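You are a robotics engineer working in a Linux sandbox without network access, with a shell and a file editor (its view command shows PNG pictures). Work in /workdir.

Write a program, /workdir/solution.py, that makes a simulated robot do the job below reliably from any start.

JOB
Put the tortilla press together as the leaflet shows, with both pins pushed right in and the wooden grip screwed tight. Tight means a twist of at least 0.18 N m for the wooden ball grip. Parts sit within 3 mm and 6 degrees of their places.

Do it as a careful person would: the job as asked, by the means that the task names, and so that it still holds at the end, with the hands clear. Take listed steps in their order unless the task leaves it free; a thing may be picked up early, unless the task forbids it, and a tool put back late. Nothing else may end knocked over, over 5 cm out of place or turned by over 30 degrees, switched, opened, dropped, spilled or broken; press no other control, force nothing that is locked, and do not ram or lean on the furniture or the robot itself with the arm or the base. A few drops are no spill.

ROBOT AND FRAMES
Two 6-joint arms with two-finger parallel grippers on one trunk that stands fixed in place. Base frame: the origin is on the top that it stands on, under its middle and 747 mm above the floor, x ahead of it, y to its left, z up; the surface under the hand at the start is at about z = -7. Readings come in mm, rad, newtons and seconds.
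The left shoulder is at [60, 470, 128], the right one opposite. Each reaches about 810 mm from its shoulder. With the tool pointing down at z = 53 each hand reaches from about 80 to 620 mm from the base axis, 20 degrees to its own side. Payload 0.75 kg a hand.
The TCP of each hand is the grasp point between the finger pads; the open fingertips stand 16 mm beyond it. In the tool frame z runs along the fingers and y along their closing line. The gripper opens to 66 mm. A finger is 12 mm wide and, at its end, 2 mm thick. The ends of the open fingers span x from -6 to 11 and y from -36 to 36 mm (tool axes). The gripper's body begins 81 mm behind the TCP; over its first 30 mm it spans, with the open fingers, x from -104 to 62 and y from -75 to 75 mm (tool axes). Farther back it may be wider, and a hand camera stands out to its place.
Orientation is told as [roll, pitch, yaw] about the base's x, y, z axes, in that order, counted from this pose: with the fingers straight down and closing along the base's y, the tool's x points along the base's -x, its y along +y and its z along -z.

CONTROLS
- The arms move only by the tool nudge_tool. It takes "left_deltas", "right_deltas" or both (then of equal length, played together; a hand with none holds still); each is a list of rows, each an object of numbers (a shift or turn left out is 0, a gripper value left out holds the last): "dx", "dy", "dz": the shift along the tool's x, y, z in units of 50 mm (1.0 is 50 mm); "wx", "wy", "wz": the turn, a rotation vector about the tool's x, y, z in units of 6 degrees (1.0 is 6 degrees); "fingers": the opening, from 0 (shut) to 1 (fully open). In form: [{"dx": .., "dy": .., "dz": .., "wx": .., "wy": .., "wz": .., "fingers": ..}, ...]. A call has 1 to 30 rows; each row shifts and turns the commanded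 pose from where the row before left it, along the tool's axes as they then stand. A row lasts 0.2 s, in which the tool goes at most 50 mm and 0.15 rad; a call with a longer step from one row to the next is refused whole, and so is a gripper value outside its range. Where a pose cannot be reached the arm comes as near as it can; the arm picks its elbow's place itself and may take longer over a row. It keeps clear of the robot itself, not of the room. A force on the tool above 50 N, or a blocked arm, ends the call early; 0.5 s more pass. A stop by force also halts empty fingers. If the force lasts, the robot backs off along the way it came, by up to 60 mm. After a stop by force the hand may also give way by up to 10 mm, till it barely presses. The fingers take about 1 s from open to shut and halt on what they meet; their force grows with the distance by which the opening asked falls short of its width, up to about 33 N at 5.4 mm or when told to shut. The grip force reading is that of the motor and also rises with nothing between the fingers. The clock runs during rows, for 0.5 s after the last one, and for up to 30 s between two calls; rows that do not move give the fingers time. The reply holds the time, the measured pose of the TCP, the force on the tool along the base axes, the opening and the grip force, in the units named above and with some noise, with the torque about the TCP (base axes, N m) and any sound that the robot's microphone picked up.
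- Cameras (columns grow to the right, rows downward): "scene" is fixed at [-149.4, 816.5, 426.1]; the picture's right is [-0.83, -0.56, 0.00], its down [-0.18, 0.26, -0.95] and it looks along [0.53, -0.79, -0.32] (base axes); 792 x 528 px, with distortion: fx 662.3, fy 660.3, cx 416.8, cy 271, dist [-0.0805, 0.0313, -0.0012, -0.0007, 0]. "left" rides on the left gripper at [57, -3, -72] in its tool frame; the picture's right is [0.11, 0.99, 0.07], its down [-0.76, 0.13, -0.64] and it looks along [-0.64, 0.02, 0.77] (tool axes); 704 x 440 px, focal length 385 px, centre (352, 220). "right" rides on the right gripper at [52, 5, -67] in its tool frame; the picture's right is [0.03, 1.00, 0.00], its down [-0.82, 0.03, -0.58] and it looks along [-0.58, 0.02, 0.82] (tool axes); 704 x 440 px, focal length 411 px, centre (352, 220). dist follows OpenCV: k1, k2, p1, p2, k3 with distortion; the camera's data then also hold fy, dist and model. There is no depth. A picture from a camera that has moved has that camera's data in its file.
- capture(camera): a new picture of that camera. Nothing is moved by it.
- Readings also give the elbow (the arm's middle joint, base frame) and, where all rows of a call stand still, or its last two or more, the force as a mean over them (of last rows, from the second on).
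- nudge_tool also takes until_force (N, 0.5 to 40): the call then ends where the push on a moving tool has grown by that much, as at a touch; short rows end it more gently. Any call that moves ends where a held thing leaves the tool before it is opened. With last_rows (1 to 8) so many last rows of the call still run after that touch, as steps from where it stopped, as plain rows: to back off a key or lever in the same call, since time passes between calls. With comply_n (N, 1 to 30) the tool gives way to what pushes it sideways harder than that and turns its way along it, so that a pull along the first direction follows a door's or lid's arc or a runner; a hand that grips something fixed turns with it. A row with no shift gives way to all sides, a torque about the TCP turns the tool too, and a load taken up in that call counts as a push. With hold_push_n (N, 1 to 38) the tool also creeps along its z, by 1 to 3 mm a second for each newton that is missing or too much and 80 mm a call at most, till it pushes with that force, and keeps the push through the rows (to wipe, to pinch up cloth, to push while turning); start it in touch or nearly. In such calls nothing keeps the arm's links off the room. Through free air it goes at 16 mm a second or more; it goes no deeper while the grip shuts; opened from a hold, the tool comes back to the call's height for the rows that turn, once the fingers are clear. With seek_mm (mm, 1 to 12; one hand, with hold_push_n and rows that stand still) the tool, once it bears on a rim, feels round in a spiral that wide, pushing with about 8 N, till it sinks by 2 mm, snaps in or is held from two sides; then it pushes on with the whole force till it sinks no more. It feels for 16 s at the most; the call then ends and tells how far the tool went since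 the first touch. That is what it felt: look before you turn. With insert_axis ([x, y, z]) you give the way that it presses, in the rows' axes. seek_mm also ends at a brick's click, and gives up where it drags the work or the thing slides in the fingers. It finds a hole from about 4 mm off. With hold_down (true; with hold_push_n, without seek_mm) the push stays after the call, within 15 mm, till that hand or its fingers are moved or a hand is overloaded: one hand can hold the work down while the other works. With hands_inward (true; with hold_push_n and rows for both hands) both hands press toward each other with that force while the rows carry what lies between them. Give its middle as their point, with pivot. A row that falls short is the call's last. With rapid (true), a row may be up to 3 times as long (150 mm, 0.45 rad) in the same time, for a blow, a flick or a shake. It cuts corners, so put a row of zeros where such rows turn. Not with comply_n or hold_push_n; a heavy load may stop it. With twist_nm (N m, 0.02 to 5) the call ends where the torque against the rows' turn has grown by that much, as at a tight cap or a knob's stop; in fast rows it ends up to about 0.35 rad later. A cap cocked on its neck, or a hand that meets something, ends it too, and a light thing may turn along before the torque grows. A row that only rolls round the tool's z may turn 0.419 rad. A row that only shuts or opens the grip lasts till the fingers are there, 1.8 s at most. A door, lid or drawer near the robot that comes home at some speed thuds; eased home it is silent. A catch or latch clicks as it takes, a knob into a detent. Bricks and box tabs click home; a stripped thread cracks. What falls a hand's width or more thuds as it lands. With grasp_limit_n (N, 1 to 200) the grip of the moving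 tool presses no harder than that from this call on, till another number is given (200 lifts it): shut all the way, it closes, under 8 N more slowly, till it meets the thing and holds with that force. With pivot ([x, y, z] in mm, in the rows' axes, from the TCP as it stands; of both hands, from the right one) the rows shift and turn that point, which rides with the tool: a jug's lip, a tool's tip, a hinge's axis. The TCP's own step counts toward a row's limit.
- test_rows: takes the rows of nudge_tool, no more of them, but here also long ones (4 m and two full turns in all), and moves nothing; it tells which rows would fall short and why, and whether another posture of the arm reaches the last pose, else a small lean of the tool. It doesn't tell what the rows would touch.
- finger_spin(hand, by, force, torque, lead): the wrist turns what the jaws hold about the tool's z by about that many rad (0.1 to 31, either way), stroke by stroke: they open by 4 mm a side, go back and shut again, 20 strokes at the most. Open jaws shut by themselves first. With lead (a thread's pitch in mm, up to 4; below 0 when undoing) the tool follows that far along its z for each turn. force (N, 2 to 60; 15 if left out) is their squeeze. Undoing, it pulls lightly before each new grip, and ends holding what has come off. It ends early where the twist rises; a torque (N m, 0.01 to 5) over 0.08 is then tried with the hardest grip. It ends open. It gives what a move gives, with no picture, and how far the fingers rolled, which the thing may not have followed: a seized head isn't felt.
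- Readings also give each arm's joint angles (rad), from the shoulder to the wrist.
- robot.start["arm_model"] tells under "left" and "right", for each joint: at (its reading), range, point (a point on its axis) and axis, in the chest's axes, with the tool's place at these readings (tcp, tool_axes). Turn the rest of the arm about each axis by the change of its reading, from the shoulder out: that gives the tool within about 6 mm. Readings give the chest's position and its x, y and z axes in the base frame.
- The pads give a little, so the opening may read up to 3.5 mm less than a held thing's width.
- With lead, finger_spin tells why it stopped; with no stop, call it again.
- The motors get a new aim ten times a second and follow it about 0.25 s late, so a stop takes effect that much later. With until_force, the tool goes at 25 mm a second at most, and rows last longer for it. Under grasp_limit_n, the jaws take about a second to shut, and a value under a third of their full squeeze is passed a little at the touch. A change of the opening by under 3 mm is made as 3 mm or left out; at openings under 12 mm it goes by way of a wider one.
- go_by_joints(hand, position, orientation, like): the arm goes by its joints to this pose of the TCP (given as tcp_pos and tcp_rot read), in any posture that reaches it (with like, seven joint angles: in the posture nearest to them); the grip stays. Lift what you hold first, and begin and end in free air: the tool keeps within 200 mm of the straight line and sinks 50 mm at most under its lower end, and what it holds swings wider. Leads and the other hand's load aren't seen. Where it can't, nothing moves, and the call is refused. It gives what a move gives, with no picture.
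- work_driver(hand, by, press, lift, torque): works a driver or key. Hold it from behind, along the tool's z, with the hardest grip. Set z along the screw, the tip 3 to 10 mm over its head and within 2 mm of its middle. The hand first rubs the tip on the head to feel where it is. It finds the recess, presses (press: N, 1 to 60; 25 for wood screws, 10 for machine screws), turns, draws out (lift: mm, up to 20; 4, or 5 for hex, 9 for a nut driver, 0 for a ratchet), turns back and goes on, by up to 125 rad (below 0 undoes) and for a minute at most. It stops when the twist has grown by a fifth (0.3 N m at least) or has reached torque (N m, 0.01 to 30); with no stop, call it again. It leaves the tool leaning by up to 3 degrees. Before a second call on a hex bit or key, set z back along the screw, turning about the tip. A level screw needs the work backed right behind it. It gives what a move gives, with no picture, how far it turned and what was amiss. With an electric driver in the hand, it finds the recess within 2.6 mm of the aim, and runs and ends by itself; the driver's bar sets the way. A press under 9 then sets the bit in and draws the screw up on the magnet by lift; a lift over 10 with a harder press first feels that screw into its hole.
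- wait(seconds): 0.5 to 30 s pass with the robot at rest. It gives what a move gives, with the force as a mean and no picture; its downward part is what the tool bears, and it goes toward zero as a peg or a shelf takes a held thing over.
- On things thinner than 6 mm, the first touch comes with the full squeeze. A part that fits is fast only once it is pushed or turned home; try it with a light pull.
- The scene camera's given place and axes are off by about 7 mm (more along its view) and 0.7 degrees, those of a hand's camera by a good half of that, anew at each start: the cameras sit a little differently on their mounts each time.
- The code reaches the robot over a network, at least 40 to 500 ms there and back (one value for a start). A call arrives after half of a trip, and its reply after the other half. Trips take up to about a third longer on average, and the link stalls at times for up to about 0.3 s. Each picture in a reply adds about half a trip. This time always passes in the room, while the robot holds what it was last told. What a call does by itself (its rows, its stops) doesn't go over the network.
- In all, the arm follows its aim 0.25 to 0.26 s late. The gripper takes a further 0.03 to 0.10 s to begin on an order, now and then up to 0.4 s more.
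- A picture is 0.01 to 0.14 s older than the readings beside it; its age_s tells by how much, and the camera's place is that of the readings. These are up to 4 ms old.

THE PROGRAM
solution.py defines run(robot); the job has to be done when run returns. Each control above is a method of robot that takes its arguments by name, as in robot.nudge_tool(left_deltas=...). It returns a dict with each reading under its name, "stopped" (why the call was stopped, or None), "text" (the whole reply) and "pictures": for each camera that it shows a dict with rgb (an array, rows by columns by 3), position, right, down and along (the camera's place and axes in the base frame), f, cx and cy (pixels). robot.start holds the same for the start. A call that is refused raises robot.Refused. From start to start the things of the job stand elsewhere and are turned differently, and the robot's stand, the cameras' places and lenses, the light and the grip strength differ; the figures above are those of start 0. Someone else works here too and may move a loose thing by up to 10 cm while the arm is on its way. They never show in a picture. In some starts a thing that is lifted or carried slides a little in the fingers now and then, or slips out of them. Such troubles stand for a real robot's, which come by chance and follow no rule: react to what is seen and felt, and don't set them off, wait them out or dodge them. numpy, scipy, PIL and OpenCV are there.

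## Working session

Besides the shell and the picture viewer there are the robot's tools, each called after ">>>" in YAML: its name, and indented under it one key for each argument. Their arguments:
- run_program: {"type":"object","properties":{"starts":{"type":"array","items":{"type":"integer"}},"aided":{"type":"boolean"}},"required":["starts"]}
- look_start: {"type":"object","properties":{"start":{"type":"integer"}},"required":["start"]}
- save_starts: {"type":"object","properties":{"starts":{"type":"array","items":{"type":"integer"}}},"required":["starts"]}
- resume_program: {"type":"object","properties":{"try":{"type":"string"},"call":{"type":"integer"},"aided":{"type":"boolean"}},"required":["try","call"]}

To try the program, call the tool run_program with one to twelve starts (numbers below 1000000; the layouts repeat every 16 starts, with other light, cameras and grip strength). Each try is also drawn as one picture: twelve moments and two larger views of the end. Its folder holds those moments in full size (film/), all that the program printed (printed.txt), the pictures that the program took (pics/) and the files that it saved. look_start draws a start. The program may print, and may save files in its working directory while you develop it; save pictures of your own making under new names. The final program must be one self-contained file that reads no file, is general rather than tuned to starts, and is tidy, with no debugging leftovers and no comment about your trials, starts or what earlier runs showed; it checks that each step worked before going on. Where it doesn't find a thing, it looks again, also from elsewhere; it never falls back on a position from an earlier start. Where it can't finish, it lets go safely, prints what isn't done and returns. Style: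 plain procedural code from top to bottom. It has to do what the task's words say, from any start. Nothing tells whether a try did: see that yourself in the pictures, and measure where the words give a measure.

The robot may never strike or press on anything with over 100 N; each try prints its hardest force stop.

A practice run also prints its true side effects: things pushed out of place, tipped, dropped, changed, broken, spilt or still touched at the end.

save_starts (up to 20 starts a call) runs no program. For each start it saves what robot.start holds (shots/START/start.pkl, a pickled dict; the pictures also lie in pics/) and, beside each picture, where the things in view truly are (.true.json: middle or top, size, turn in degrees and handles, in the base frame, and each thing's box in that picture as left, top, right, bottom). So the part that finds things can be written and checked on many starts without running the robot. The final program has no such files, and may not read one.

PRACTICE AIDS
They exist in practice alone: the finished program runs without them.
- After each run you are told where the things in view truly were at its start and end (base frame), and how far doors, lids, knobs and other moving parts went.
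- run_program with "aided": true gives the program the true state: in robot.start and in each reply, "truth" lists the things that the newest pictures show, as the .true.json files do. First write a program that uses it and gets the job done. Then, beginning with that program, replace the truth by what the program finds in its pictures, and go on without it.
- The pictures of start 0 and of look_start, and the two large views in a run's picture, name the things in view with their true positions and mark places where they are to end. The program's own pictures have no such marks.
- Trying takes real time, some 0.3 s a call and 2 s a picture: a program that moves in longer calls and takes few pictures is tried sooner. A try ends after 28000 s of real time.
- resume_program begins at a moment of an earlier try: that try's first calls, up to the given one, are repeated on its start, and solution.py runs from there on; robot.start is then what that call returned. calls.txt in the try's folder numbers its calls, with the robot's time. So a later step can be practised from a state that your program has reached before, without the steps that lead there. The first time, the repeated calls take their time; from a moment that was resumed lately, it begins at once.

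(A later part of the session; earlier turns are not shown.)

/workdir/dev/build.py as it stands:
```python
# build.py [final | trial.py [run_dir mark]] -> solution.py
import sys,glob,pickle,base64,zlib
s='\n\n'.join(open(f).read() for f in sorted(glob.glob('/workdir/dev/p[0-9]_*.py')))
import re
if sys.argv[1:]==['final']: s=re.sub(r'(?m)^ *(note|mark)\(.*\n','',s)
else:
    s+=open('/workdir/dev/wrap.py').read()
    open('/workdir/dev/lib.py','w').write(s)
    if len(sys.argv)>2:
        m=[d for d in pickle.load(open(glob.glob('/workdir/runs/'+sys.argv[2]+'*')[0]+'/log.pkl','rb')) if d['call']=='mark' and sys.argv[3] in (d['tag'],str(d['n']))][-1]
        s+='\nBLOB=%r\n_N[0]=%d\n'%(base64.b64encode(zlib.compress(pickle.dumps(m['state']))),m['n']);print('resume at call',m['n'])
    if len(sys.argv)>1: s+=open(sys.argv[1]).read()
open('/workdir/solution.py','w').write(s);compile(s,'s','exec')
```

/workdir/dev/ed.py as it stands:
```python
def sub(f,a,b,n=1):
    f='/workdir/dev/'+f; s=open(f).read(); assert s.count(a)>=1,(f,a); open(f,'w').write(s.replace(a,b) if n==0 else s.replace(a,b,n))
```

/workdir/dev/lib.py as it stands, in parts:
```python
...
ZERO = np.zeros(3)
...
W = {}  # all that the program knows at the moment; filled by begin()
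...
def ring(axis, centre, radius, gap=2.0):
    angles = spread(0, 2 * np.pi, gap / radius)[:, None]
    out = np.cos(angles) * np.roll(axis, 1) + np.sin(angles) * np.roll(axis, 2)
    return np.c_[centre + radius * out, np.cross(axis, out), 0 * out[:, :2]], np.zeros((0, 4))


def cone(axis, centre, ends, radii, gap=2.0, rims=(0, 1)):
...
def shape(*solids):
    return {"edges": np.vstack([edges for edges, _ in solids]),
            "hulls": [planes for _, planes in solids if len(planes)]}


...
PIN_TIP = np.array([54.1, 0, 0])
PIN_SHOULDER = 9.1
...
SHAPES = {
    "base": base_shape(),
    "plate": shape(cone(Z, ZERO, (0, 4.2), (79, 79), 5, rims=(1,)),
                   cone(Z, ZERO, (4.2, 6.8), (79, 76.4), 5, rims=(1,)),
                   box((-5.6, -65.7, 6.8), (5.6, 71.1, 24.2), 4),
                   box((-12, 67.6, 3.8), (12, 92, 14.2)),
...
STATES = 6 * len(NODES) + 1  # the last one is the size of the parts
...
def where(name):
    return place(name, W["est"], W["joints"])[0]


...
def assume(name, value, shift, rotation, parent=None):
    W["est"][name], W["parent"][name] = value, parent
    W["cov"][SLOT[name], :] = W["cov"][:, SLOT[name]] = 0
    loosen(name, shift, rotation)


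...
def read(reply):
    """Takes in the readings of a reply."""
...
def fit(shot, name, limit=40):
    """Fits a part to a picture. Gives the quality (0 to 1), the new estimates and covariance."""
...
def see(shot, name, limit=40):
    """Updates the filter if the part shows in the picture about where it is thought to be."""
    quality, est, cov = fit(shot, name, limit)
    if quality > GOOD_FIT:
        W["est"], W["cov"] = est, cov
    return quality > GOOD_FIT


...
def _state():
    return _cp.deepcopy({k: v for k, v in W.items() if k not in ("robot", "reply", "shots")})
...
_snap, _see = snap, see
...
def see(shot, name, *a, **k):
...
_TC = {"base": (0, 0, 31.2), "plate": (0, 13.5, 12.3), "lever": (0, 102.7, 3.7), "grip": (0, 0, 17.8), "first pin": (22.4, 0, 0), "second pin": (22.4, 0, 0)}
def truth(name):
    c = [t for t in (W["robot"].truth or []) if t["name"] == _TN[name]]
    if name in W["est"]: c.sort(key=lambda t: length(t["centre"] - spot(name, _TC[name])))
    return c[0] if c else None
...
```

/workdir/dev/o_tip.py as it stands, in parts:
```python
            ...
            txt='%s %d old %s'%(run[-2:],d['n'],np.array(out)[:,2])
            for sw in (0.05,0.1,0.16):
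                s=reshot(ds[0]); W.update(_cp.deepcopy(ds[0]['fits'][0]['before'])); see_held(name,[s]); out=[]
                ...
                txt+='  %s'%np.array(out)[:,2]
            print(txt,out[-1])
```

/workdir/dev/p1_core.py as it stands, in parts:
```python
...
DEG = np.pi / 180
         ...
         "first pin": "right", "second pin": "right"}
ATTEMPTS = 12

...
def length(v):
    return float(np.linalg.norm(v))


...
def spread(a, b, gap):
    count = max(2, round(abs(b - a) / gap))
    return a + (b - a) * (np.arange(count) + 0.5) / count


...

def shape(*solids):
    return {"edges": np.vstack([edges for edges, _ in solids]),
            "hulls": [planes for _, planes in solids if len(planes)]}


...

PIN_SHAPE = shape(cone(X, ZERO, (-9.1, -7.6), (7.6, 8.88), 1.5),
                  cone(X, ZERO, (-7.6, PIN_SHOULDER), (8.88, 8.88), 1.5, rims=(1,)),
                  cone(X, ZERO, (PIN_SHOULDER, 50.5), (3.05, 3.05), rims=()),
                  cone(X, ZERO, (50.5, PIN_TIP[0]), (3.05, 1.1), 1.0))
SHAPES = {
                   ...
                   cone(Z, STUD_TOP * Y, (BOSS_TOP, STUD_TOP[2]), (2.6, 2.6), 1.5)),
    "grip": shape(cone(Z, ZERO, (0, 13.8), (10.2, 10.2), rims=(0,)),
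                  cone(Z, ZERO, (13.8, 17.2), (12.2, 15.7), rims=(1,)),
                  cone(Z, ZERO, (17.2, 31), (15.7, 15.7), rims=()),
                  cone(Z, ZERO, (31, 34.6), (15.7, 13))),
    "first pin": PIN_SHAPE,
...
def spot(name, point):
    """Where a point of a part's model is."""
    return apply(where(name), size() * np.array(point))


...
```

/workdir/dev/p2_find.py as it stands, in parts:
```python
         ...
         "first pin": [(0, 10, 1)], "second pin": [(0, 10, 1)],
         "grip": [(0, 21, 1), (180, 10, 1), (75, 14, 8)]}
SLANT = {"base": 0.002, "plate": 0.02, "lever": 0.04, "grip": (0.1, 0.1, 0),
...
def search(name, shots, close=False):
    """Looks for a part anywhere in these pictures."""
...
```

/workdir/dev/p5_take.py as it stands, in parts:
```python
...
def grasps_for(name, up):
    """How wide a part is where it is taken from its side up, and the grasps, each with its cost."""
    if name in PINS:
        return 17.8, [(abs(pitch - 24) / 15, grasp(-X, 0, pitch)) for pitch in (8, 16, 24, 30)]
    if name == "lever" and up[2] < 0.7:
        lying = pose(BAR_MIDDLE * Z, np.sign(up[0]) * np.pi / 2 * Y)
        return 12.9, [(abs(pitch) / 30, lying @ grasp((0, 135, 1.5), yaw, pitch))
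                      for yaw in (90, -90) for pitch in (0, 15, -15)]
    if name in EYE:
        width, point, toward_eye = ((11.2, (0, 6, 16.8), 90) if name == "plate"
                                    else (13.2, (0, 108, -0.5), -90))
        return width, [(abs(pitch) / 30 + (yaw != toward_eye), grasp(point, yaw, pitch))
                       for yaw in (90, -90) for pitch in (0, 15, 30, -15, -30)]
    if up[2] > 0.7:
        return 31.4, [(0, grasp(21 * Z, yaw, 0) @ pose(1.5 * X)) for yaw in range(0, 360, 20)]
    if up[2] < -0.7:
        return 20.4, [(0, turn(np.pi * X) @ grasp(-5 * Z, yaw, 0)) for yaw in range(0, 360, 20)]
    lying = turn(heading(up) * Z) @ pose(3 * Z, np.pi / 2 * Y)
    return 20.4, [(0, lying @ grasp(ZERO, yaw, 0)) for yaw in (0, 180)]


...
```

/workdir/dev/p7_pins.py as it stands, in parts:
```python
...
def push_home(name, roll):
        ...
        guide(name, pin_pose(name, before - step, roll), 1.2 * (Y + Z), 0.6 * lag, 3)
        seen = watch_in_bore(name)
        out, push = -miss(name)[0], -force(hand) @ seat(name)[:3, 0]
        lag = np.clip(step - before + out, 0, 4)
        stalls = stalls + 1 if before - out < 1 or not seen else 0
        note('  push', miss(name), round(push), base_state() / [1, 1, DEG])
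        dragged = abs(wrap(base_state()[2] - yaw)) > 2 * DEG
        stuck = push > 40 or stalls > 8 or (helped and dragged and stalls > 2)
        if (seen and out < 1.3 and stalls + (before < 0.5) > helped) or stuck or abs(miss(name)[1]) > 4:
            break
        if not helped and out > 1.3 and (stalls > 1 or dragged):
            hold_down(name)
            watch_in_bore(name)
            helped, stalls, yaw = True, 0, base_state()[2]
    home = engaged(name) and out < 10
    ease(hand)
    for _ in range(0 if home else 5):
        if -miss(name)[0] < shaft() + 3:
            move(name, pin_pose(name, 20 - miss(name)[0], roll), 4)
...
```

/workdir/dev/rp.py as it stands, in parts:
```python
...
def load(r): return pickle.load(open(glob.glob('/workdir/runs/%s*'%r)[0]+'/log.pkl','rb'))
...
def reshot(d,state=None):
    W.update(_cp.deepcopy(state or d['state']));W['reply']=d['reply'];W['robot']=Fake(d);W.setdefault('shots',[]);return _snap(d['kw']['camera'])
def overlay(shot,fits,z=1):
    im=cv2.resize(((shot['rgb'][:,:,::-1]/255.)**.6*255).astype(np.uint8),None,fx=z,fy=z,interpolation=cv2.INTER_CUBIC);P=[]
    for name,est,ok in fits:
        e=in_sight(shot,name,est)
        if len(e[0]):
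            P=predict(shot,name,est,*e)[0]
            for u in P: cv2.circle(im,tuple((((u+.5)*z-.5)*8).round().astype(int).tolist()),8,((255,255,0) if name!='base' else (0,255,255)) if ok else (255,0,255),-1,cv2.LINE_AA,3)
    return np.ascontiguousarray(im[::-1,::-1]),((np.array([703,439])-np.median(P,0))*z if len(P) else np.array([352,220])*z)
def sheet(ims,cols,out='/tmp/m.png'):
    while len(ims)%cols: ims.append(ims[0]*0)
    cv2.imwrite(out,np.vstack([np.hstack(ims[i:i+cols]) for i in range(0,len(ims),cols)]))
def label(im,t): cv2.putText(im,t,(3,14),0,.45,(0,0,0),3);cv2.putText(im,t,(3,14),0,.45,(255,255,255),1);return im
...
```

View /tmp/m.png

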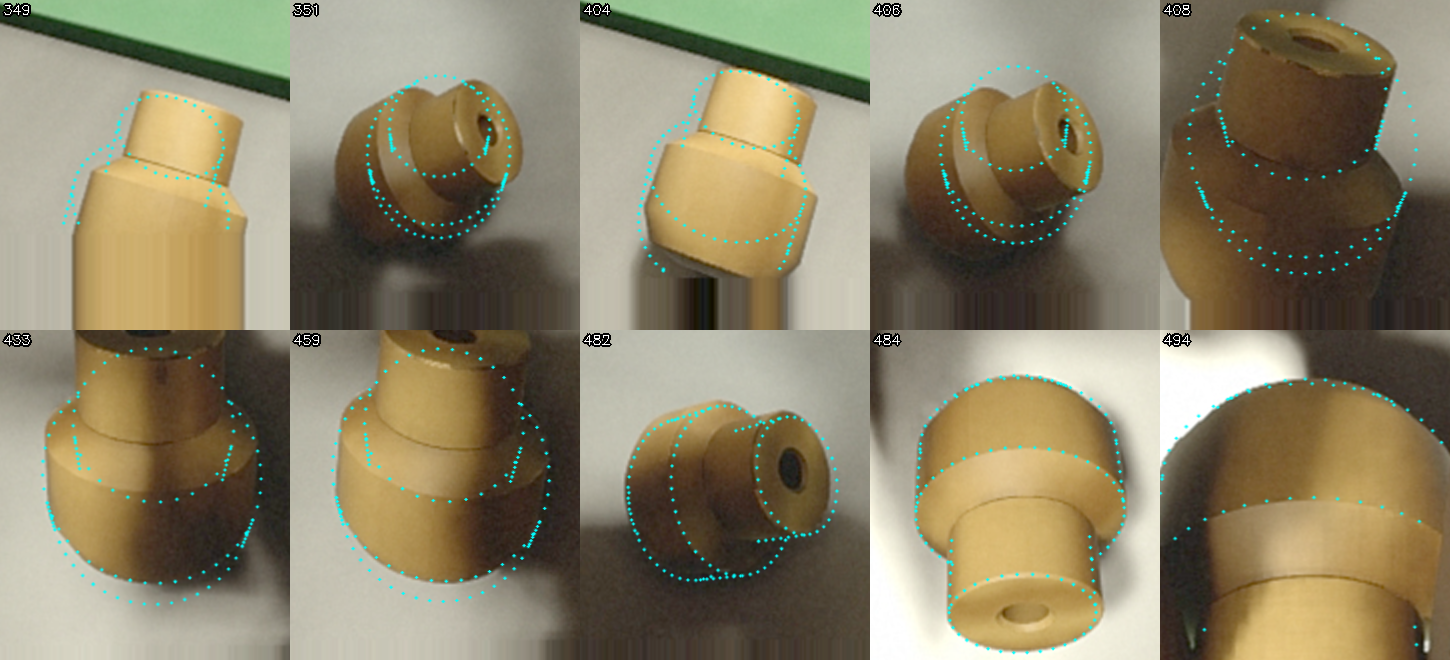

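```bash
cd /workdir/dev; python3 - <<'E'
from rp import *
import json,collections
T=collections.defaultdict(dict)
for f in glob.glob('/workdir/shots/*/pics/*scene*.true.json')+glob.glob('/workdir/shots/*/*scene*.true.json'):
    j=json.load(open(f)); j=j if isinstance(j,list) else j.get('things',j)
    for t in j:
        if t.get('tilt',0)>3: T[t['name']].setdefault(int(f.split('/')[3]),[]).append(t['tilt'])
for r in glob.glob('/workdir/runs/03*/log.pkl'):
    for t in pickle.load(open(r,'rb'))[0]['start'].get('truth',[]):
        if t.get('tilt',0)>3: T[t['name']].setdefault(int(r.split('start')[1].split('/')[0]),[]).append(t['tilt'])
for k,v in T.items(): print(k,' '.join('%d:%s'%(s,','.join(map(str,sorted(set(v[s]))))) for s in sorted(v)))
E
cat > o_gm.py <<'E'
from rp import *
lib.see=_see
lib.SHAPES['grip']=eval(open('/tmp/g.txt').read())
L=load('039_start55');ims=[]
D={d['n']:d for d in L if d['call']=='capture'}
T0=None
reshot(D[484]); W['est']=D[484]['fits'][-1]['est']; T0=where('grip')
for n in (404,406,408,433,482,484):
    s=reshot(D[n]); assume('grip',T0,2,0.04); q=fit(s,'grip')[0]; see(s,'grip')
    im,c=overlay(s,[('grip',W['est'],True)],2.5)
    ims.append(label(cv2.getRectSubPix(im,(360,420),tuple(map(float,c))),'%d %.2f'%(n,q)))
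L=load('039_start53');D={d['n']:d for d in L if d['call']=='capture'}
T0=D[729]['fits'][-1]['est']['grip']
for n in (725,729):
    s=reshot(D[n]); assume('grip',T0,2,0.02); q=fit(s,'grip')[0]; see(s,'grip')
    im,c=overlay(s,[('grip',W['est'],True)],2.5)
    ims.append(label(cv2.getRectSubPix(im,(360,420),tuple(map(float,c))),'%d %.2f'%(n,q)))
sheet(ims,4)
E
cat > /tmp/g.txt <<'E'
shape(cone(Z, ZERO, (0, 11.8), (10.2, 10.2)), ring(Z, ZERO, 3.3),
                  cone(Z, ZERO, (11.8, 17.2), (10.2, 15.7), rims=(1,)),
                  cone(Z, ZERO, (17.2, 31), (15.7, 15.7), rims=()),
                  cone(Z, ZERO, (31, 34.6), (15.7, 13)))
E
python3 o_gm.py
```

```text
hinge pin 2:11 3:11 4:11,79 5:11,13 6:20,22 10:79,92 11:11,40 12:11,15 13:11,19 34:11 35:11,28 36:170 37:8,11 38:12,22 42:33,79 43:11 44:11 45:11 51:11 52:55,59,176,179 53:34 54:9,11,22,23,24 58:79,141 59:13 60:11,13 61:11,20
wooden ball grip 7:174 14:174 23:174 30:174 39:174 46:90 55:129
press lever 2:4 34:4 54:90Traceback (most recent call last):
  File "/workdir/dev/o_gm.py", line 9, in <module>
    s=reshot(D[n]); assume('grip',T0,2,0.04); q=fit(s,'grip')[0]; see(s,'grip')
                                                                  ~~~^^^^^^^^^^
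  File "/workdir/dev/lib.py", line 1855, in see
    shot["log"]["fits"].append(dict(name=name, q=res[-1][0], ok=ok, before=before, est=_cp.deepcopy(res[-1][1]), parent=dict(W["parent"])))
    ~~~~^^^^^^^
KeyError: 'log'
```

View /tmp/m.png

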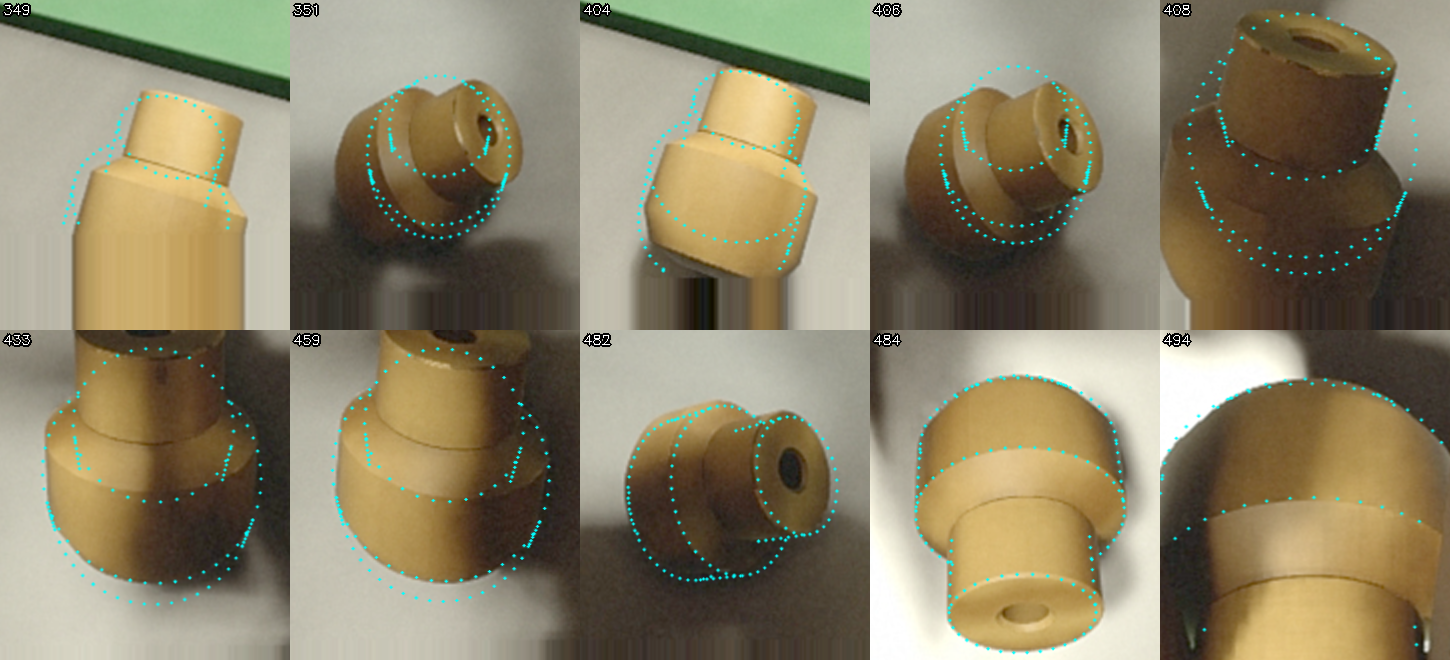

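```bash
cd /workdir/dev; sed -i "s/; see(s/; _see(s/" o_gm.py; python3 o_gm.py; python3 - <<'E'
from rp import *
import json
H={}
for r in glob.glob('/workdir/runs/0[13]*/log.pkl'):
    try: st=pickle.load(open(r,'rb'))[0]['start']
    except Exception: continue
    for t in st.get('truth',[]):
        if 'pin' in t['name']: H.setdefault(int(r.split('start')[1].split('/')[0]),set()).add(int(np.diff(t['foot_top_z'])[0]))
print({k:max(H[k]) for k in sorted(H)})
E
```

```text
{0: 22, 17: 18, 18: 25, 19: 23, 20: 26, 22: 42, 23: 19, 26: 26, 27: 23, 28: 25, 30: 19, 31: 18, 32: 18, 33: 18, 34: 22, 35: 25, 36: 22, 37: 20, 38: 42, 39: 19, 40: 18, 41: 18, 42: 26, 43: 23, 44: 22, 45: 21, 46: 19, 47: 18, 48: 18, 49: 18, 51: 23, 52: 28, 53: 24, 54: 43, 55: 19, 56: 18, 58: 26, 59: 23, 60: 23, 61: 22, 63: 18}
```

View /tmp/m.png

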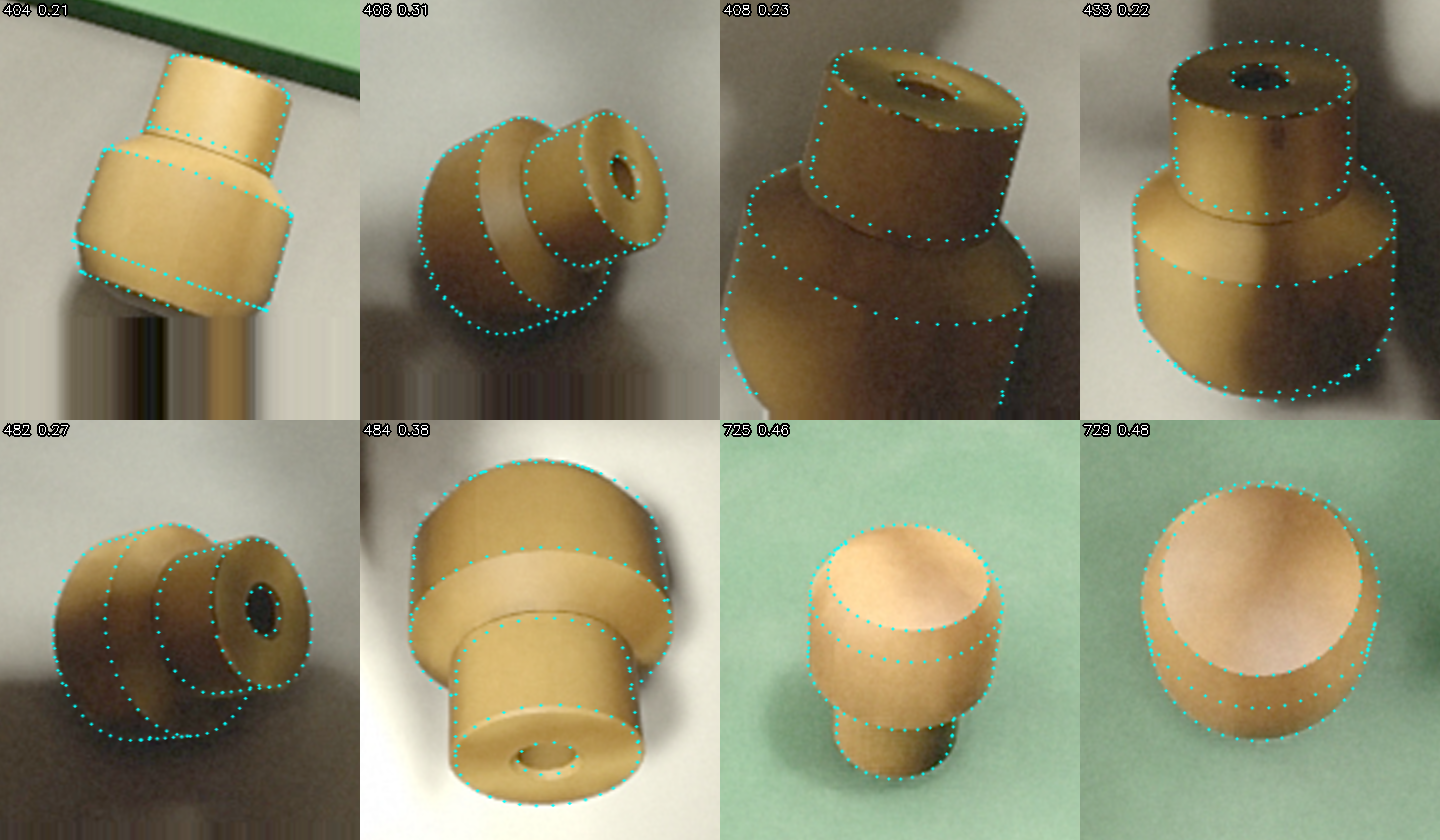

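```bash
cd /workdir/dev; cat > o_gm2.py <<'E'
from rp import *
lib.see=_see
def mk(p): return shape(cone(Z, ZERO, (0, p['zn']), (p['rn'], p['rn'])), ring(Z, ZERO, p['rh']),
                  cone(Z, ZERO, (p['zn'], p['z1']), (p['rn'], p['r1']), rims=(1,)),
                  cone(Z, ZERO, (p['z1'], p['z2']), (p['r1'], p['r2']), rims=()),
                  cone(Z, ZERO, (p['z2'], 34.6), (p['r2'], p['r3'])))
p=dict(zn=12.7,rn=10.4,rh=3.4,z1=17.2,r1=15.7,z2=30,r2=15.6,r3=13)
lib.SHAPES['grip']=mk(p);C=[]
D={d['n']:d for d in load('039_start55') if d['call']=='capture'}
reshot(D[484]); W['est']=D[484]['fits'][-1]['est']; T0=where('grip')
def add(d,T):
    s=reshot(d); assume('grip',T,2,0.04); _see(s,'grip'); T=where('grip'); C.append((s,d['state'],T))
for n in (404,406,408,433,482,484): add(D[n],T0)
for r in '039_start53 034_start46 039_start48 039_start49 039_start56 039_start58 039_start59 039_start60 031_start39'.split():
    L=load(r); m=[d for d in L if d['call']=='mark' and d['tag']=='grip held'][0]
    ds=[d for d in L if d['call']=='capture' and any(f['name']=='grip' and f['ok'] for f in d['fits'])]
    for d in [d for d in ds if d['n']<m['n']][-1:]+[d for d in ds if d['n']>m['n']][:1]:
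        reshot(d); f=[f for f in d['fits'] if f['name']=='grip'][-1]; W['est']=f['est']; W['parent']=f['parent']; add(d,where('grip'))
def Q(p):
    lib.SHAPES['grip']=mk(p);q=[]
    for s,st,T in C:
        W.update(_cp.deepcopy(st)); assume('grip',T,1,0.03); q.append(fit(s,'grip')[0])
    return np.mean(q)
lib.likely_changes=lambda *a:[np.zeros(STATES)]
best=Q(p);print(len(C),best)
for st in (0.6,0.3,0.15):
    for k in p:
        for sg in (1,-1):
            while 1:
                c={**p,k:p[k]+sg*st*(2 if k=='z2' else 1)};q=Q(c)
                if q<=best: break
                p,best=c,q
    print(round(best,3),{k:round(v,2) for k,v in p.items()})
E
python3 o_gm2.py
```

```text
24 0.3857476974643748
0.389 {'zn': 13.3, 'rn': 10.4, 'rh': 4.0, 'z1': 17.2, 'r1': 15.7, 'z2': 30, 'r2': 15.6, 'r3': 13}
0.4 {'zn': 13.3, 'rn': 10.7, 'rh': 4.0, 'z1': 17.2, 'r1': 15.7, 'z2': 29.4, 'r2': 15.9, 'r3': 13}
0.405 {'zn': 13.15, 'rn': 10.7, 'rh': 3.85, 'z1': 17.2, 'r1': 15.85, 'z2': 29.1, 'r2': 15.9, 'r3': 13}
```

```bash
cd /workdir/dev; python3 - <<'E'
from ed import sub
sub('p1_core.py','''shape(cone(Z, ZERO, (0, 13.8), (10.2, 10.2), rims=(0,)),
                  cone(Z, ZERO, (13.8, 17.2), (12.2, 15.7), rims=(1,)),
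                  cone(Z, ZERO, (17.2, 31), (15.7, 15.7), rims=()),
                  cone(Z, ZERO, (31, 34.6), (15.7, 13))),''','''shape(cone(Z, ZERO, (0, 13.1), (10.6, 10.6)), ring(Z, ZERO, 3.8),
                  cone(Z, ZERO, (13.1, 17.2), (10.6, 15.8), rims=(1,)),
                  cone(Z, ZERO, (17.2, 29.3), (15.8, 15.8), rims=()),
                  cone(Z, ZERO, (29.3, 34.6), (15.8, 13))),''')
sub('p2_find.py','(75, 14, 8)]','(85, 12, 8), (130, 12, 8)]')
sub('p5_take.py','if up[2] < -0.7:','if up[2] < -0.85:')
E
python3 build.py; cat > o_loc.py <<'E'
# re-runs every logged close search of a part; prints error against truth
from rp import *
import re
lib.see=_see
pat=sys.argv[1]
for run in sorted(sum([glob.glob('/workdir/runs/%s*'%a) for a in sys.argv[2:]],[])):
    if not os.path.exists(run+'/log.pkl'): continue
    L=pickle.load(open(run+'/log.pkl','rb')); out=[]
    for n,name in re.findall(r'\[(\d+)\] located (%s) '%pat,open(run+'/notes.txt').read()):
        ds=[d for d in L if d['call']=='capture' and d['n']<=int(n)][-(4 if name=='lever' else 2):]
        shots=[reshot(d) for d in ds]; ok=search(name,shots,True); W['robot'].truth=(ds[0].get('truth') or [])+(ds[-1].get('truth') or []); t=truth(name)
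        out.append('%s:%s e%s tilt %d/%s q%s'%(n,'' if ok else 'LOST',t and round(length(t['centre']-spot(name,_TC[name]))),np.arccos(where(name)[2,2])/DEG,t and t['tilt'],','.join('%d'%(100*fit(s,name)[0]) for s in shots)))
    print(run[-2:],' | '.join(out),flush=True)
E
(python3 o_loc.py grip 034 035 039 > /tmp/a.txt & python3 o_loc.py '\w+ pin' 034 035 039 > /tmp/b.txt; wait); cat /tmp/a.txt; sed 's/tilt [0-9]*\/[A-Za-z0-9]* //g' /tmp/b.txt
```

```text
45 785: e9 tilt 0/0 q45,42
46 369: e1 tilt 89/90 q27,33
47 329: e5 tilt 0/0 q53,52
51 335: e6 tilt 0/0 q44,36 | 373: e5 tilt 0/0 q45,37
52 554: e4 tilt 1/0 q43,40
54 624: e3 tilt 0/0 q47,47 | 645: e3 tilt 0/0 q60,0 | 649: e3 tilt 0/0 q46,47
61 311: e2 tilt 1/0 q48,50 | 353: e1 tilt 1/0 q50,48 | 374: e1 tilt 0/0 q49,49 | 378: e1 tilt 1/0 q46,46
48 327: e14 tilt 0/0 q47,37 | 367: e15 tilt 0/0 q46,36
49 473: e9 tilt 0/0 q46,40
53 723: e8 tilt 0/0 q54,40 | 727: e9 tilt 0/0 q48,47
55 351: e5 tilt 129/129 q32,32 | 392: e9 tilt 130/129 q32,30 | 396: e8 tilt 129/129 q31,30 | 406: e10 tilt 129/129 q30,33 | 427: e12 tilt 129/129 q32,30 | 431: e11 tilt 129/129 q30,29 | 453: e10 tilt 130/129 q31,27 | 457: e10 tilt 130/129 q31,30 | 478: e11 tilt 129/129 q32,26 | 482: e11 tilt 129/129 q32,31
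56 410: e7 tilt 1/0 q43,42
58 378: e7 tilt 0/0 q48,45 | 420: e7 tilt 0/0 q49,44
59 390: e3 tilt 0/0 q51,43
60 355: e2 tilt 0/0 q48,47
63 323: e9 tilt 0/0 q46,44 | 361: e7 tilt 0/0 q48,42
45 110: e6 q32,27 | 250: e5 q31,28 | 690: e6 q31,35
46 114: e3 q22,32 | 263: e1 q31,30
47 145: e5 q22,38 | 268: e5 q36,27
51 69: e6 q26,36 | 113: e5 q24,34 | 235: e9 q31,28 | 251: e5 q24,27 | 255: e6 q37,29
52 75: e2 q36,36 | 119: e5 q35,37 | 237: e3 q35,38 | 471: e3 q30,33 | 716: e2 q38,27
54 80: e4 q29,22 | 125: e5 q29,21 | 261: e4 q28,20 | 300: e5 q26,18 | 392: e2 q31,25 | 543: e3 q33,34
61 69: e4 q35,36 | 112: e3 q34,36 | 252: e3 q39,33 | 546: e3 q48,33
48 68: e13 q32,33 | 112: e12 q32,35 | 244: e12 q30,23
49 117: e5 q31,22 | 161: e4 q31,23 | 178: e6 q16,27 | 182: e6 q27,19 | 358: e5 q26,40 | 395: e7 q26,36
53 83: e8 q35,21 | 130: e9 q37,19 | 296: e5 q31,24 | 440: e5 q32,39 | 658: e10 q20,34
55 67: e7 q29,27 | 121: e3 q29,28 | 260: e3 q34,20
56 71: e5 q21,27 | 118: e5 q24,24 | 267: e5 q26,23 | 296: e6 q25,23
58 70: e3 q47,28 | 116: e3 q46,30 | 189: e1 q37,31 | 299: e12 q48,29
59 73: e5 q27,29 | 150: e7 q26,29 | 298: e2 q29,25
60 71: e6 q31,28 | 144: e4 q26,31 | 274: e1 q31,33
63 114: e9 q23,36 | 160: e7 q26,36 | 262: e10 q30,26 | 517: e8 q36,26
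```

```bash
cd /workdir/dev; cat > o_pq.py <<'E'
from rp import *
import re
lib.see=_see
def mk(p): return shape(cone(X, ZERO, (p['x0'], p['x1']), (p['r0'], p['r1']), p['g'], rims=(0,1) if p['two'] else (0,)),
                  cone(X, ZERO, (p['x1'], PIN_SHOULDER), (p['r1'], p['r1']), p['gh'], rims=(1,)),
                  cone(X, ZERO, (PIN_SHOULDER, 50.5), (p['rs'], p['rs']), rims=()),
                  cone(X, ZERO, (50.5, PIN_TIP[0]), (p['rs'], 1.1), p['gt'], rims=(0,1) if p['tip'] else (1,)))
p=dict(x0=-9.1,x1=-7.6,r0=7.6,r1=8.88,g=1.5,two=1,gh=1.5,rs=3.05,gt=1.0,tip=1)
C=[]
for run in sorted(sum([glob.glob('/workdir/runs/%s*'%a) for a in ('035','039')],[])):
    if not os.path.exists(run+'/log.pkl'): continue
    L=pickle.load(open(run+'/log.pkl','rb')); out=[]
    for n,name in re.findall(r'\[(\d+)\] located (\w+ pin) ',open(run+'/notes.txt').read())[1:4]:
        ds=[d for d in L if d['call']=='capture' and d['n']<=int(n)][-2:]
        shots=[reshot(d) for d in ds]; search(name,shots,True)
        for s in shots: s['maps']={}; del s['tint'],s['rgb']; C.append((s,name,lib._state()))
lib.likely_changes=lambda *a:[np.zeros(STATES)]
def Q(**k):
    lib.SHAPES['first pin']=lib.SHAPES['second pin']=mk({**p,**k});q=[]
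    for s,name,st in C:
        W.update(_cp.deepcopy(st)); q.append(fit(s,name)[0])
    print(k,np.round(100*np.percentile(q,(0,5,20,50))),round(100*np.mean(q),1))
Q();Q(tip=0);Q(two=0);Q(tip=0,two=0,gt=1.2);Q(gt=1.3);Q(g=2.5);Q(g=2.5,gt=1.3);Q(g=2.5,gt=1.3,gh=1.1);Q(g=2,gt=1.2,gh=1)
for k,d in (('x0',.4),('x1',.4),('r0',.3),('r1',.15),('rs',.15)):
    for s in (1,-1): Q(**{k:p[k]+s*d})
E
python3 o_pq.py
```

```text
{} [16. 20. 25. 30.] 30.1
{'tip': 0} [20. 21. 26. 31.] 31.8
{'two': 0} [16. 21. 25. 32.] 31.2
{'tip': 0, 'two': 0, 'gt': 1.2} [21. 24. 28. 34.] 33.6
{'gt': 1.3} [18. 21. 25. 31.] 30.8
{'g': 2.5} [16. 21. 24. 31.] 30.3
{'g': 2.5, 'gt': 1.3} [18. 21. 25. 31.] 31.0
{'g': 2.5, 'gt': 1.3, 'gh': 1.1} [18. 23. 25. 33.] 32.1
{'g': 2, 'gt': 1.2, 'gh': 1} [17. 23. 26. 33.] 32.2
{'x0': -8.7} [16. 20. 25. 29.] 29.7
{'x0': -9.5} [16. 20. 24. 30.] 29.8
{'x1': -7.199999999999999} [16. 20. 24. 30.] 30.0
{'x1': -8.0} [16. 20. 25. 29.] 29.9
{'r0': 7.8999999999999995} [16. 20. 24. 29.] 29.7
{'r0': 7.3} [16. 20. 25. 31.] 30.4
{'r1': 9.030000000000001} [16. 19. 25. 29.] 29.4
{'r1': 8.73} [16. 20. 25. 30.] 30.4
{'rs': 3.1999999999999997} [16. 20. 24. 29.] 29.4
{'rs': 2.9} [17. 20. 25. 30.] 30.7
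```

```bash
cd /workdir/dev; python3 - <<'E'
from ed import sub
sub('p1_core.py','''def shape(*solids):''','''def fillet(axis, centre, radius, tapers):
    """The contour of the rounded edge between two cones."""
    return np.array([[*centre, *axis, side * radius, taper]
                     for taper in spread(*tapers, 0.05) for side in (1, -1)]), np.zeros((0, 4))


def shape(*solids):''')
sub('p1_core.py','''(7.6, 8.88), 1.5),
                  cone(X, ZERO, (-7.6, PIN_SHOULDER), (8.88, 8.88), 1.5, rims=(1,)),
                  cone(X, ZERO, (PIN_SHOULDER, 50.5), (3.05, 3.05), rims=()),
                  cone(X, ZERO, (50.5, PIN_TIP[0]), (3.05, 1.1), 1.0))''','''(7.5, 8.85)),
                  cone(X, ZERO, (-7.6, PIN_SHOULDER), (8.85, 8.85), 1.2, rims=(1,)),
                  cone(X, ZERO, (PIN_SHOULDER, 50.5), (3.02, 3.02), rims=()),
                  fillet(X, 50.5 * X, 3.02, (-0.15, -0.55)),
                  cone(X, ZERO, (50.5, PIN_TIP[0]), (3.02, 1.1), 1.2, rims=(1,)))''')
sub('o_tip.py','(0.05,0.1,0.16)','(0.08,)')
sub('o_tip.py',"print(txt,out[-1])","print(' '.join(txt.split()).replace('[ ','['))")
E
python3 build.py; (python3 o_loc.py '\w+ pin' 034 035 039 > /tmp/b.txt & python3 o_tip.py 033 034 035 039 > /tmp/a.txt; wait); paste - - < /tmp/a.txt; sed 's/tilt [0-9]*\/[A-Za-z0-9]* //g' /tmp/b.txt;  (python3 o_bore.py 039 > /tmp/a.txt & python3 o_bore.py 034 035 > /tmp/b.txt; wait); cat /tmp/a.txt /tmp/b.txt | awk -F'|' '{split($1,a," "); print a[1],a[2],$2,$3}' | paste - - -
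```

```text
35 99 old [7.1 0.5 -0.9] [8. 1.3 -0.7]	35 325 old [2.4 0.3 0.5] [2.7 0.5 0.4]
35 504 old [6.2 1.7 1. ] [5.8 1.1 0.2]	36 216 old [3.9 0.9 1.5] [2.7 -0.5 0.6]
36 364 old [-2.2 -0.6 0.9] [-2.2 -0.4 1.1]	36 566 old [-1.3 1.6 1. ] [-1.6 0.9 0.2]
38 137 old [1.7 0.9 1.6] [1.6 0.6 1.1]	38 239 old [1.7 0.3 0.1] [1.4 0.2 0.1]
40 136 old [3.7 2.8 1.1] [3.9 3. 0.7]	40 391 old [-1.5 0.5 0.6] [-1.1 0.5 -0. ]
41 210 old [9.9 -0.1 1.4] [10. 0.4 1. ]	41 349 old [10.1 0.9 1.3] [10.2 0.7 0.1]
42 135 old [5.6 1.8 1.8] [5.7 2.1 1.7]	42 294 old [4. -0. -1.3] [4.3 0.5 -0.7]
45 139 old [5.8 1.4 0.7] [5.6 1. 0.3]	45 279 old [4.1 0.7 0.6] [4.3 0.9 -0.1]
45 722 old [-0.3 1.2 1.6] [-0.5 0.8 1. ]	46 149 old [7.6 0.4 2.7] [6.6 -0.8 2.3]
46 292 old [1.2 0.5 0.3] [1.6 0.6 0.2]	47 176 old [-3.4 0.4 0.1] [-3.2 0.4 -0.4]
47 298 old [4. -0.1 -0.3] [4.1 0. -0.5]	51 142 old [5.2 0.1 0.7] [5.5 0.3 0.4]
51 284 old [5.2 0.2 1. ] [5.3 0.3 0.7]	52 148 old [4.3 1.1 1.1] [3.7 0.3 0.7]
52 271 old [5.9 0.2 0.4] [5.1 -0.4 0.1]	52 503 old [-5.3 1.6 0.4] [-4.8 2.1 0.7]
54 155 old [4.7 -1.6 1.4] [3.6 -2.6 0.6]	54 329 old [5.8 0.7 1.3] [4.5 -0.4 0.5]
54 573 old [1.1 0.4 0.9] [0.5 -0.1 0.5]	61 142 old [3.4 -0.1 -0.3] [3.5 0.2 -0.9]
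61 280 old [1.7 1.8 0. ] [1.6 1.5 -0.2]	48 141 old [4.7 1.4 1.6] [5.5 1.8 1.2]
48 270 old [-7.6 -0.7 -0.2] [-7.2 -0.6 0.5]	49 215 old [4.9 0.1 2.2] [4.5 -0.4 1.8]
49 423 old [4.4 0.9 1.1] [4.4 1.1 0.5]	53 166 old [4.5 1.1 1.7] [10.6 6.9 7.2]
53 328 old [3.4 1.3 1.3] [2.8 0.6 0.7]	53 501 old [-6.7 2.5 0.2] [-5.7 2.7 0.8]
53 689 old [-3.1 -0.8 1.6] [-4. -1.2 1.2]	55 153 old [5.3 2.4 1.5] [5.5 1.9 0.4]
55 292 old [-21.2 1.3 1.5] [-14.5 0.6 1.1]	56 147 old [7.6 0.1 1.1] [7.7 0.2 1.7]
56 375 old [10.2 1.4 -0.4] [1.9 1.9 -0.4]	58 149 old [5.2 0.9 1.3] [4.2 -0.1 0.2]
58 325 old [-3. 0.7 1.1] [-3.3 0. 0.5]	59 179 old [6.2 1. 1.2] [5.6 0.2 0.3]
59 353 old [-3.2 0.3 1.7] [-3. 0.4 1. ]	60 175 old [7.7 -0.7 -1. ] [7.9 -0.4 -0.7]
60 300 old [-6.1 0.2 -1. ] [-5.8 0.3 -1.1]	63 187 old [1. 0.1 -1.4] [1.2 0.4 0.2]
63 288 old [4.1 0.8 0.6] [4.3 1.1 0.4]	
45 110: e6 q31,31 | 250: e4 q31,30 | 690: e6 q35,37
46 114: e3 q24,33 | 263: e2 q32,28
47 145: e5 q22,39 | 268: e5 q38,31
51 69: e5 q27,35 | 113: e5 q26,33 | 235: e8 q29,32 | 251: e5 q27,29 | 255: e6 q37,32
52 75: e2 q39,39 | 119: e5 q39,40 | 237: e4 q38,41 | 471: e4 q32,35 | 716: e2 q40,29
54 80: e4 q31,25 | 125: e5 q32,24 | 261: e3 q30,23 | 300: e5 q29,23 | 392: e4 q34,29 | 543: e4 q33,34
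61 69: e3 q36,37 | 112: e4 q35,34 | 252: e4 q38,36 | 546: e3 q50,36
48 68: e13 q33,34 | 112: e12 q32,37 | 244: e12 q33,24
49 117: e5 q34,25 | 161: e4 q34,25 | 178: e4 q18,31 | 182: e5 q29,22 | 358: e6 q27,40 | 395: e7 q28,36
53 83: e7 q32,25 | 130: e6 q32,25 | 296: e6 q35,26 | 440: e6 q32,40 | 658: e10 q22,36
55 67: e7 q29,31 | 121: e3 q29,31 | 260: e3 q33,22
56 71: e6 q24,26 | 118: e5 q25,26 | 267: e6 q27,21 | 296: e6 q26,23
58 70: e3 q44,31 | 116: e3 q45,32 | 189: e2 q40,34 | 299: e12 q45,32
59 73: e5 q26,30 | 150: e7 q26,31 | 298: e2 q30,28
60 71: e5 q30,26 | 144: e1 q30,32 | 274: e1 q33,35
63 114: e10 q25,36 | 160: e7 q28,36 | 262: e10 q32,28 | 517: e8 q40,28
48 180  new -5.1 -0.6 -0.5   chk -0.5 	48 308  new -1.0 -0.6 -0.3   chk -0.4 	49 261  new -4.7 -0.8 -0.9   chk -0.2 
49 454  new -4.4 -0.5 -0.5   chk -0.4 	53 378  new 0.2 0.7 0.6   chk -0.5 	53 550  new -0.4 -0.2 -0.5   chk 
53 707  new -3.5 -0.7 -0.6   chk -0.3 	55 191  new -4.4 0.1 0.1   chk -0.4 	55 332  new -2.3 -0.1 0.0   chk -0.4 
56 169  new -3.8 -0.1 -0.0   chk -0.4 	56 395  new -3.3 -0.5 -0.6   chk -0.3 	58 167  new -6.2 -0.3 -0.5   chk -2.2 -2.3 
58 205  new -0.2 -0.1   chk -0.5 	58 357  new -1.4 -0.4 -0.5   chk -0.5 	59 201  new -2.0 -0.6 -0.5   chk -0.7 
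59 375  new -6.8 -0.7 -0.8   chk -0.4 	60 211  new -0.6 -0.4 -0.4   chk -0.6 	60 336  new -5.9 -0.6 -0.5   chk -0.3 
63 209  new -5.2 -0.6 -0.4   chk -0.5 	63 308  new -4.4 -0.6 -0.3   chk -0.5 	63 530  new -0.1 -0.5   chk -0.4 
45 157  new -0.6 -0.5 -0.2   chk -0.7 	45 365  new -33.6 -34.7 -33.9   chk 	45 738  new -7.2 -0.6 -0.7   chk -0.4 
46 165  new -4.8 -0.8 -0.7   chk -0.5 	46 308  new -6.3 -1.3 -1.2   chk -0.5 	47 210  new 0.1 -0.5 -0.5   chk -0.8 
47 314  new -8.3 -0.3 -0.4   chk -0.4 	51 173  new -2.7 -0.3 -0.5   chk -0.9 	51 315  new -6.5 -0.7 -0.5   chk -0.6 
52 163  new -45.2 -43.8 -43.0   chk 	52 302  new -4.5 -0.6 -0.4   chk -0.5 	52 534  new -3.1 -0.7 -0.7   chk -0.6 
52 731  new -0.1 -0.2   chk -0.5 	54 182  new -33.2 -32.9 -32.3   chk 	54 366  new -6.6 -6.6 -6.5   chk -6.9 -7.1 
54 421  new -5.1 -0.2 -0.3   chk -0.5 	54 604  new -3.6 -0.5 -0.6   chk -0.4 	61 160  new -2.9 -0.6 -0.6   chk -0.9 
61 296  new -9.1 -0.8 -0.9   chk -0.5 	61 562  new -1.0 -0.9   chk -0.5 	
```

```bash
cd /workdir/dev; python3 - <<'E'
from ed import sub
sub('p7_pins.py','seen and out < 1.3','seen and out < 1.6')
sub('p7_pins.py','not helped and out > 1.3','not helped and out > 1.6')
sub('p1_core.py','ATTEMPTS = 12','ATTEMPTS = 15')
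E
python3 build.py; cp p[0-9]_*.py ../old/
nohup sh -c 'for i in $(seq 1 2400); do free -m | awk "NR==2{print \$3}"; sleep 3; done' > /tmp/mem.txt 2>&1 &
```

```text
(no output)
```

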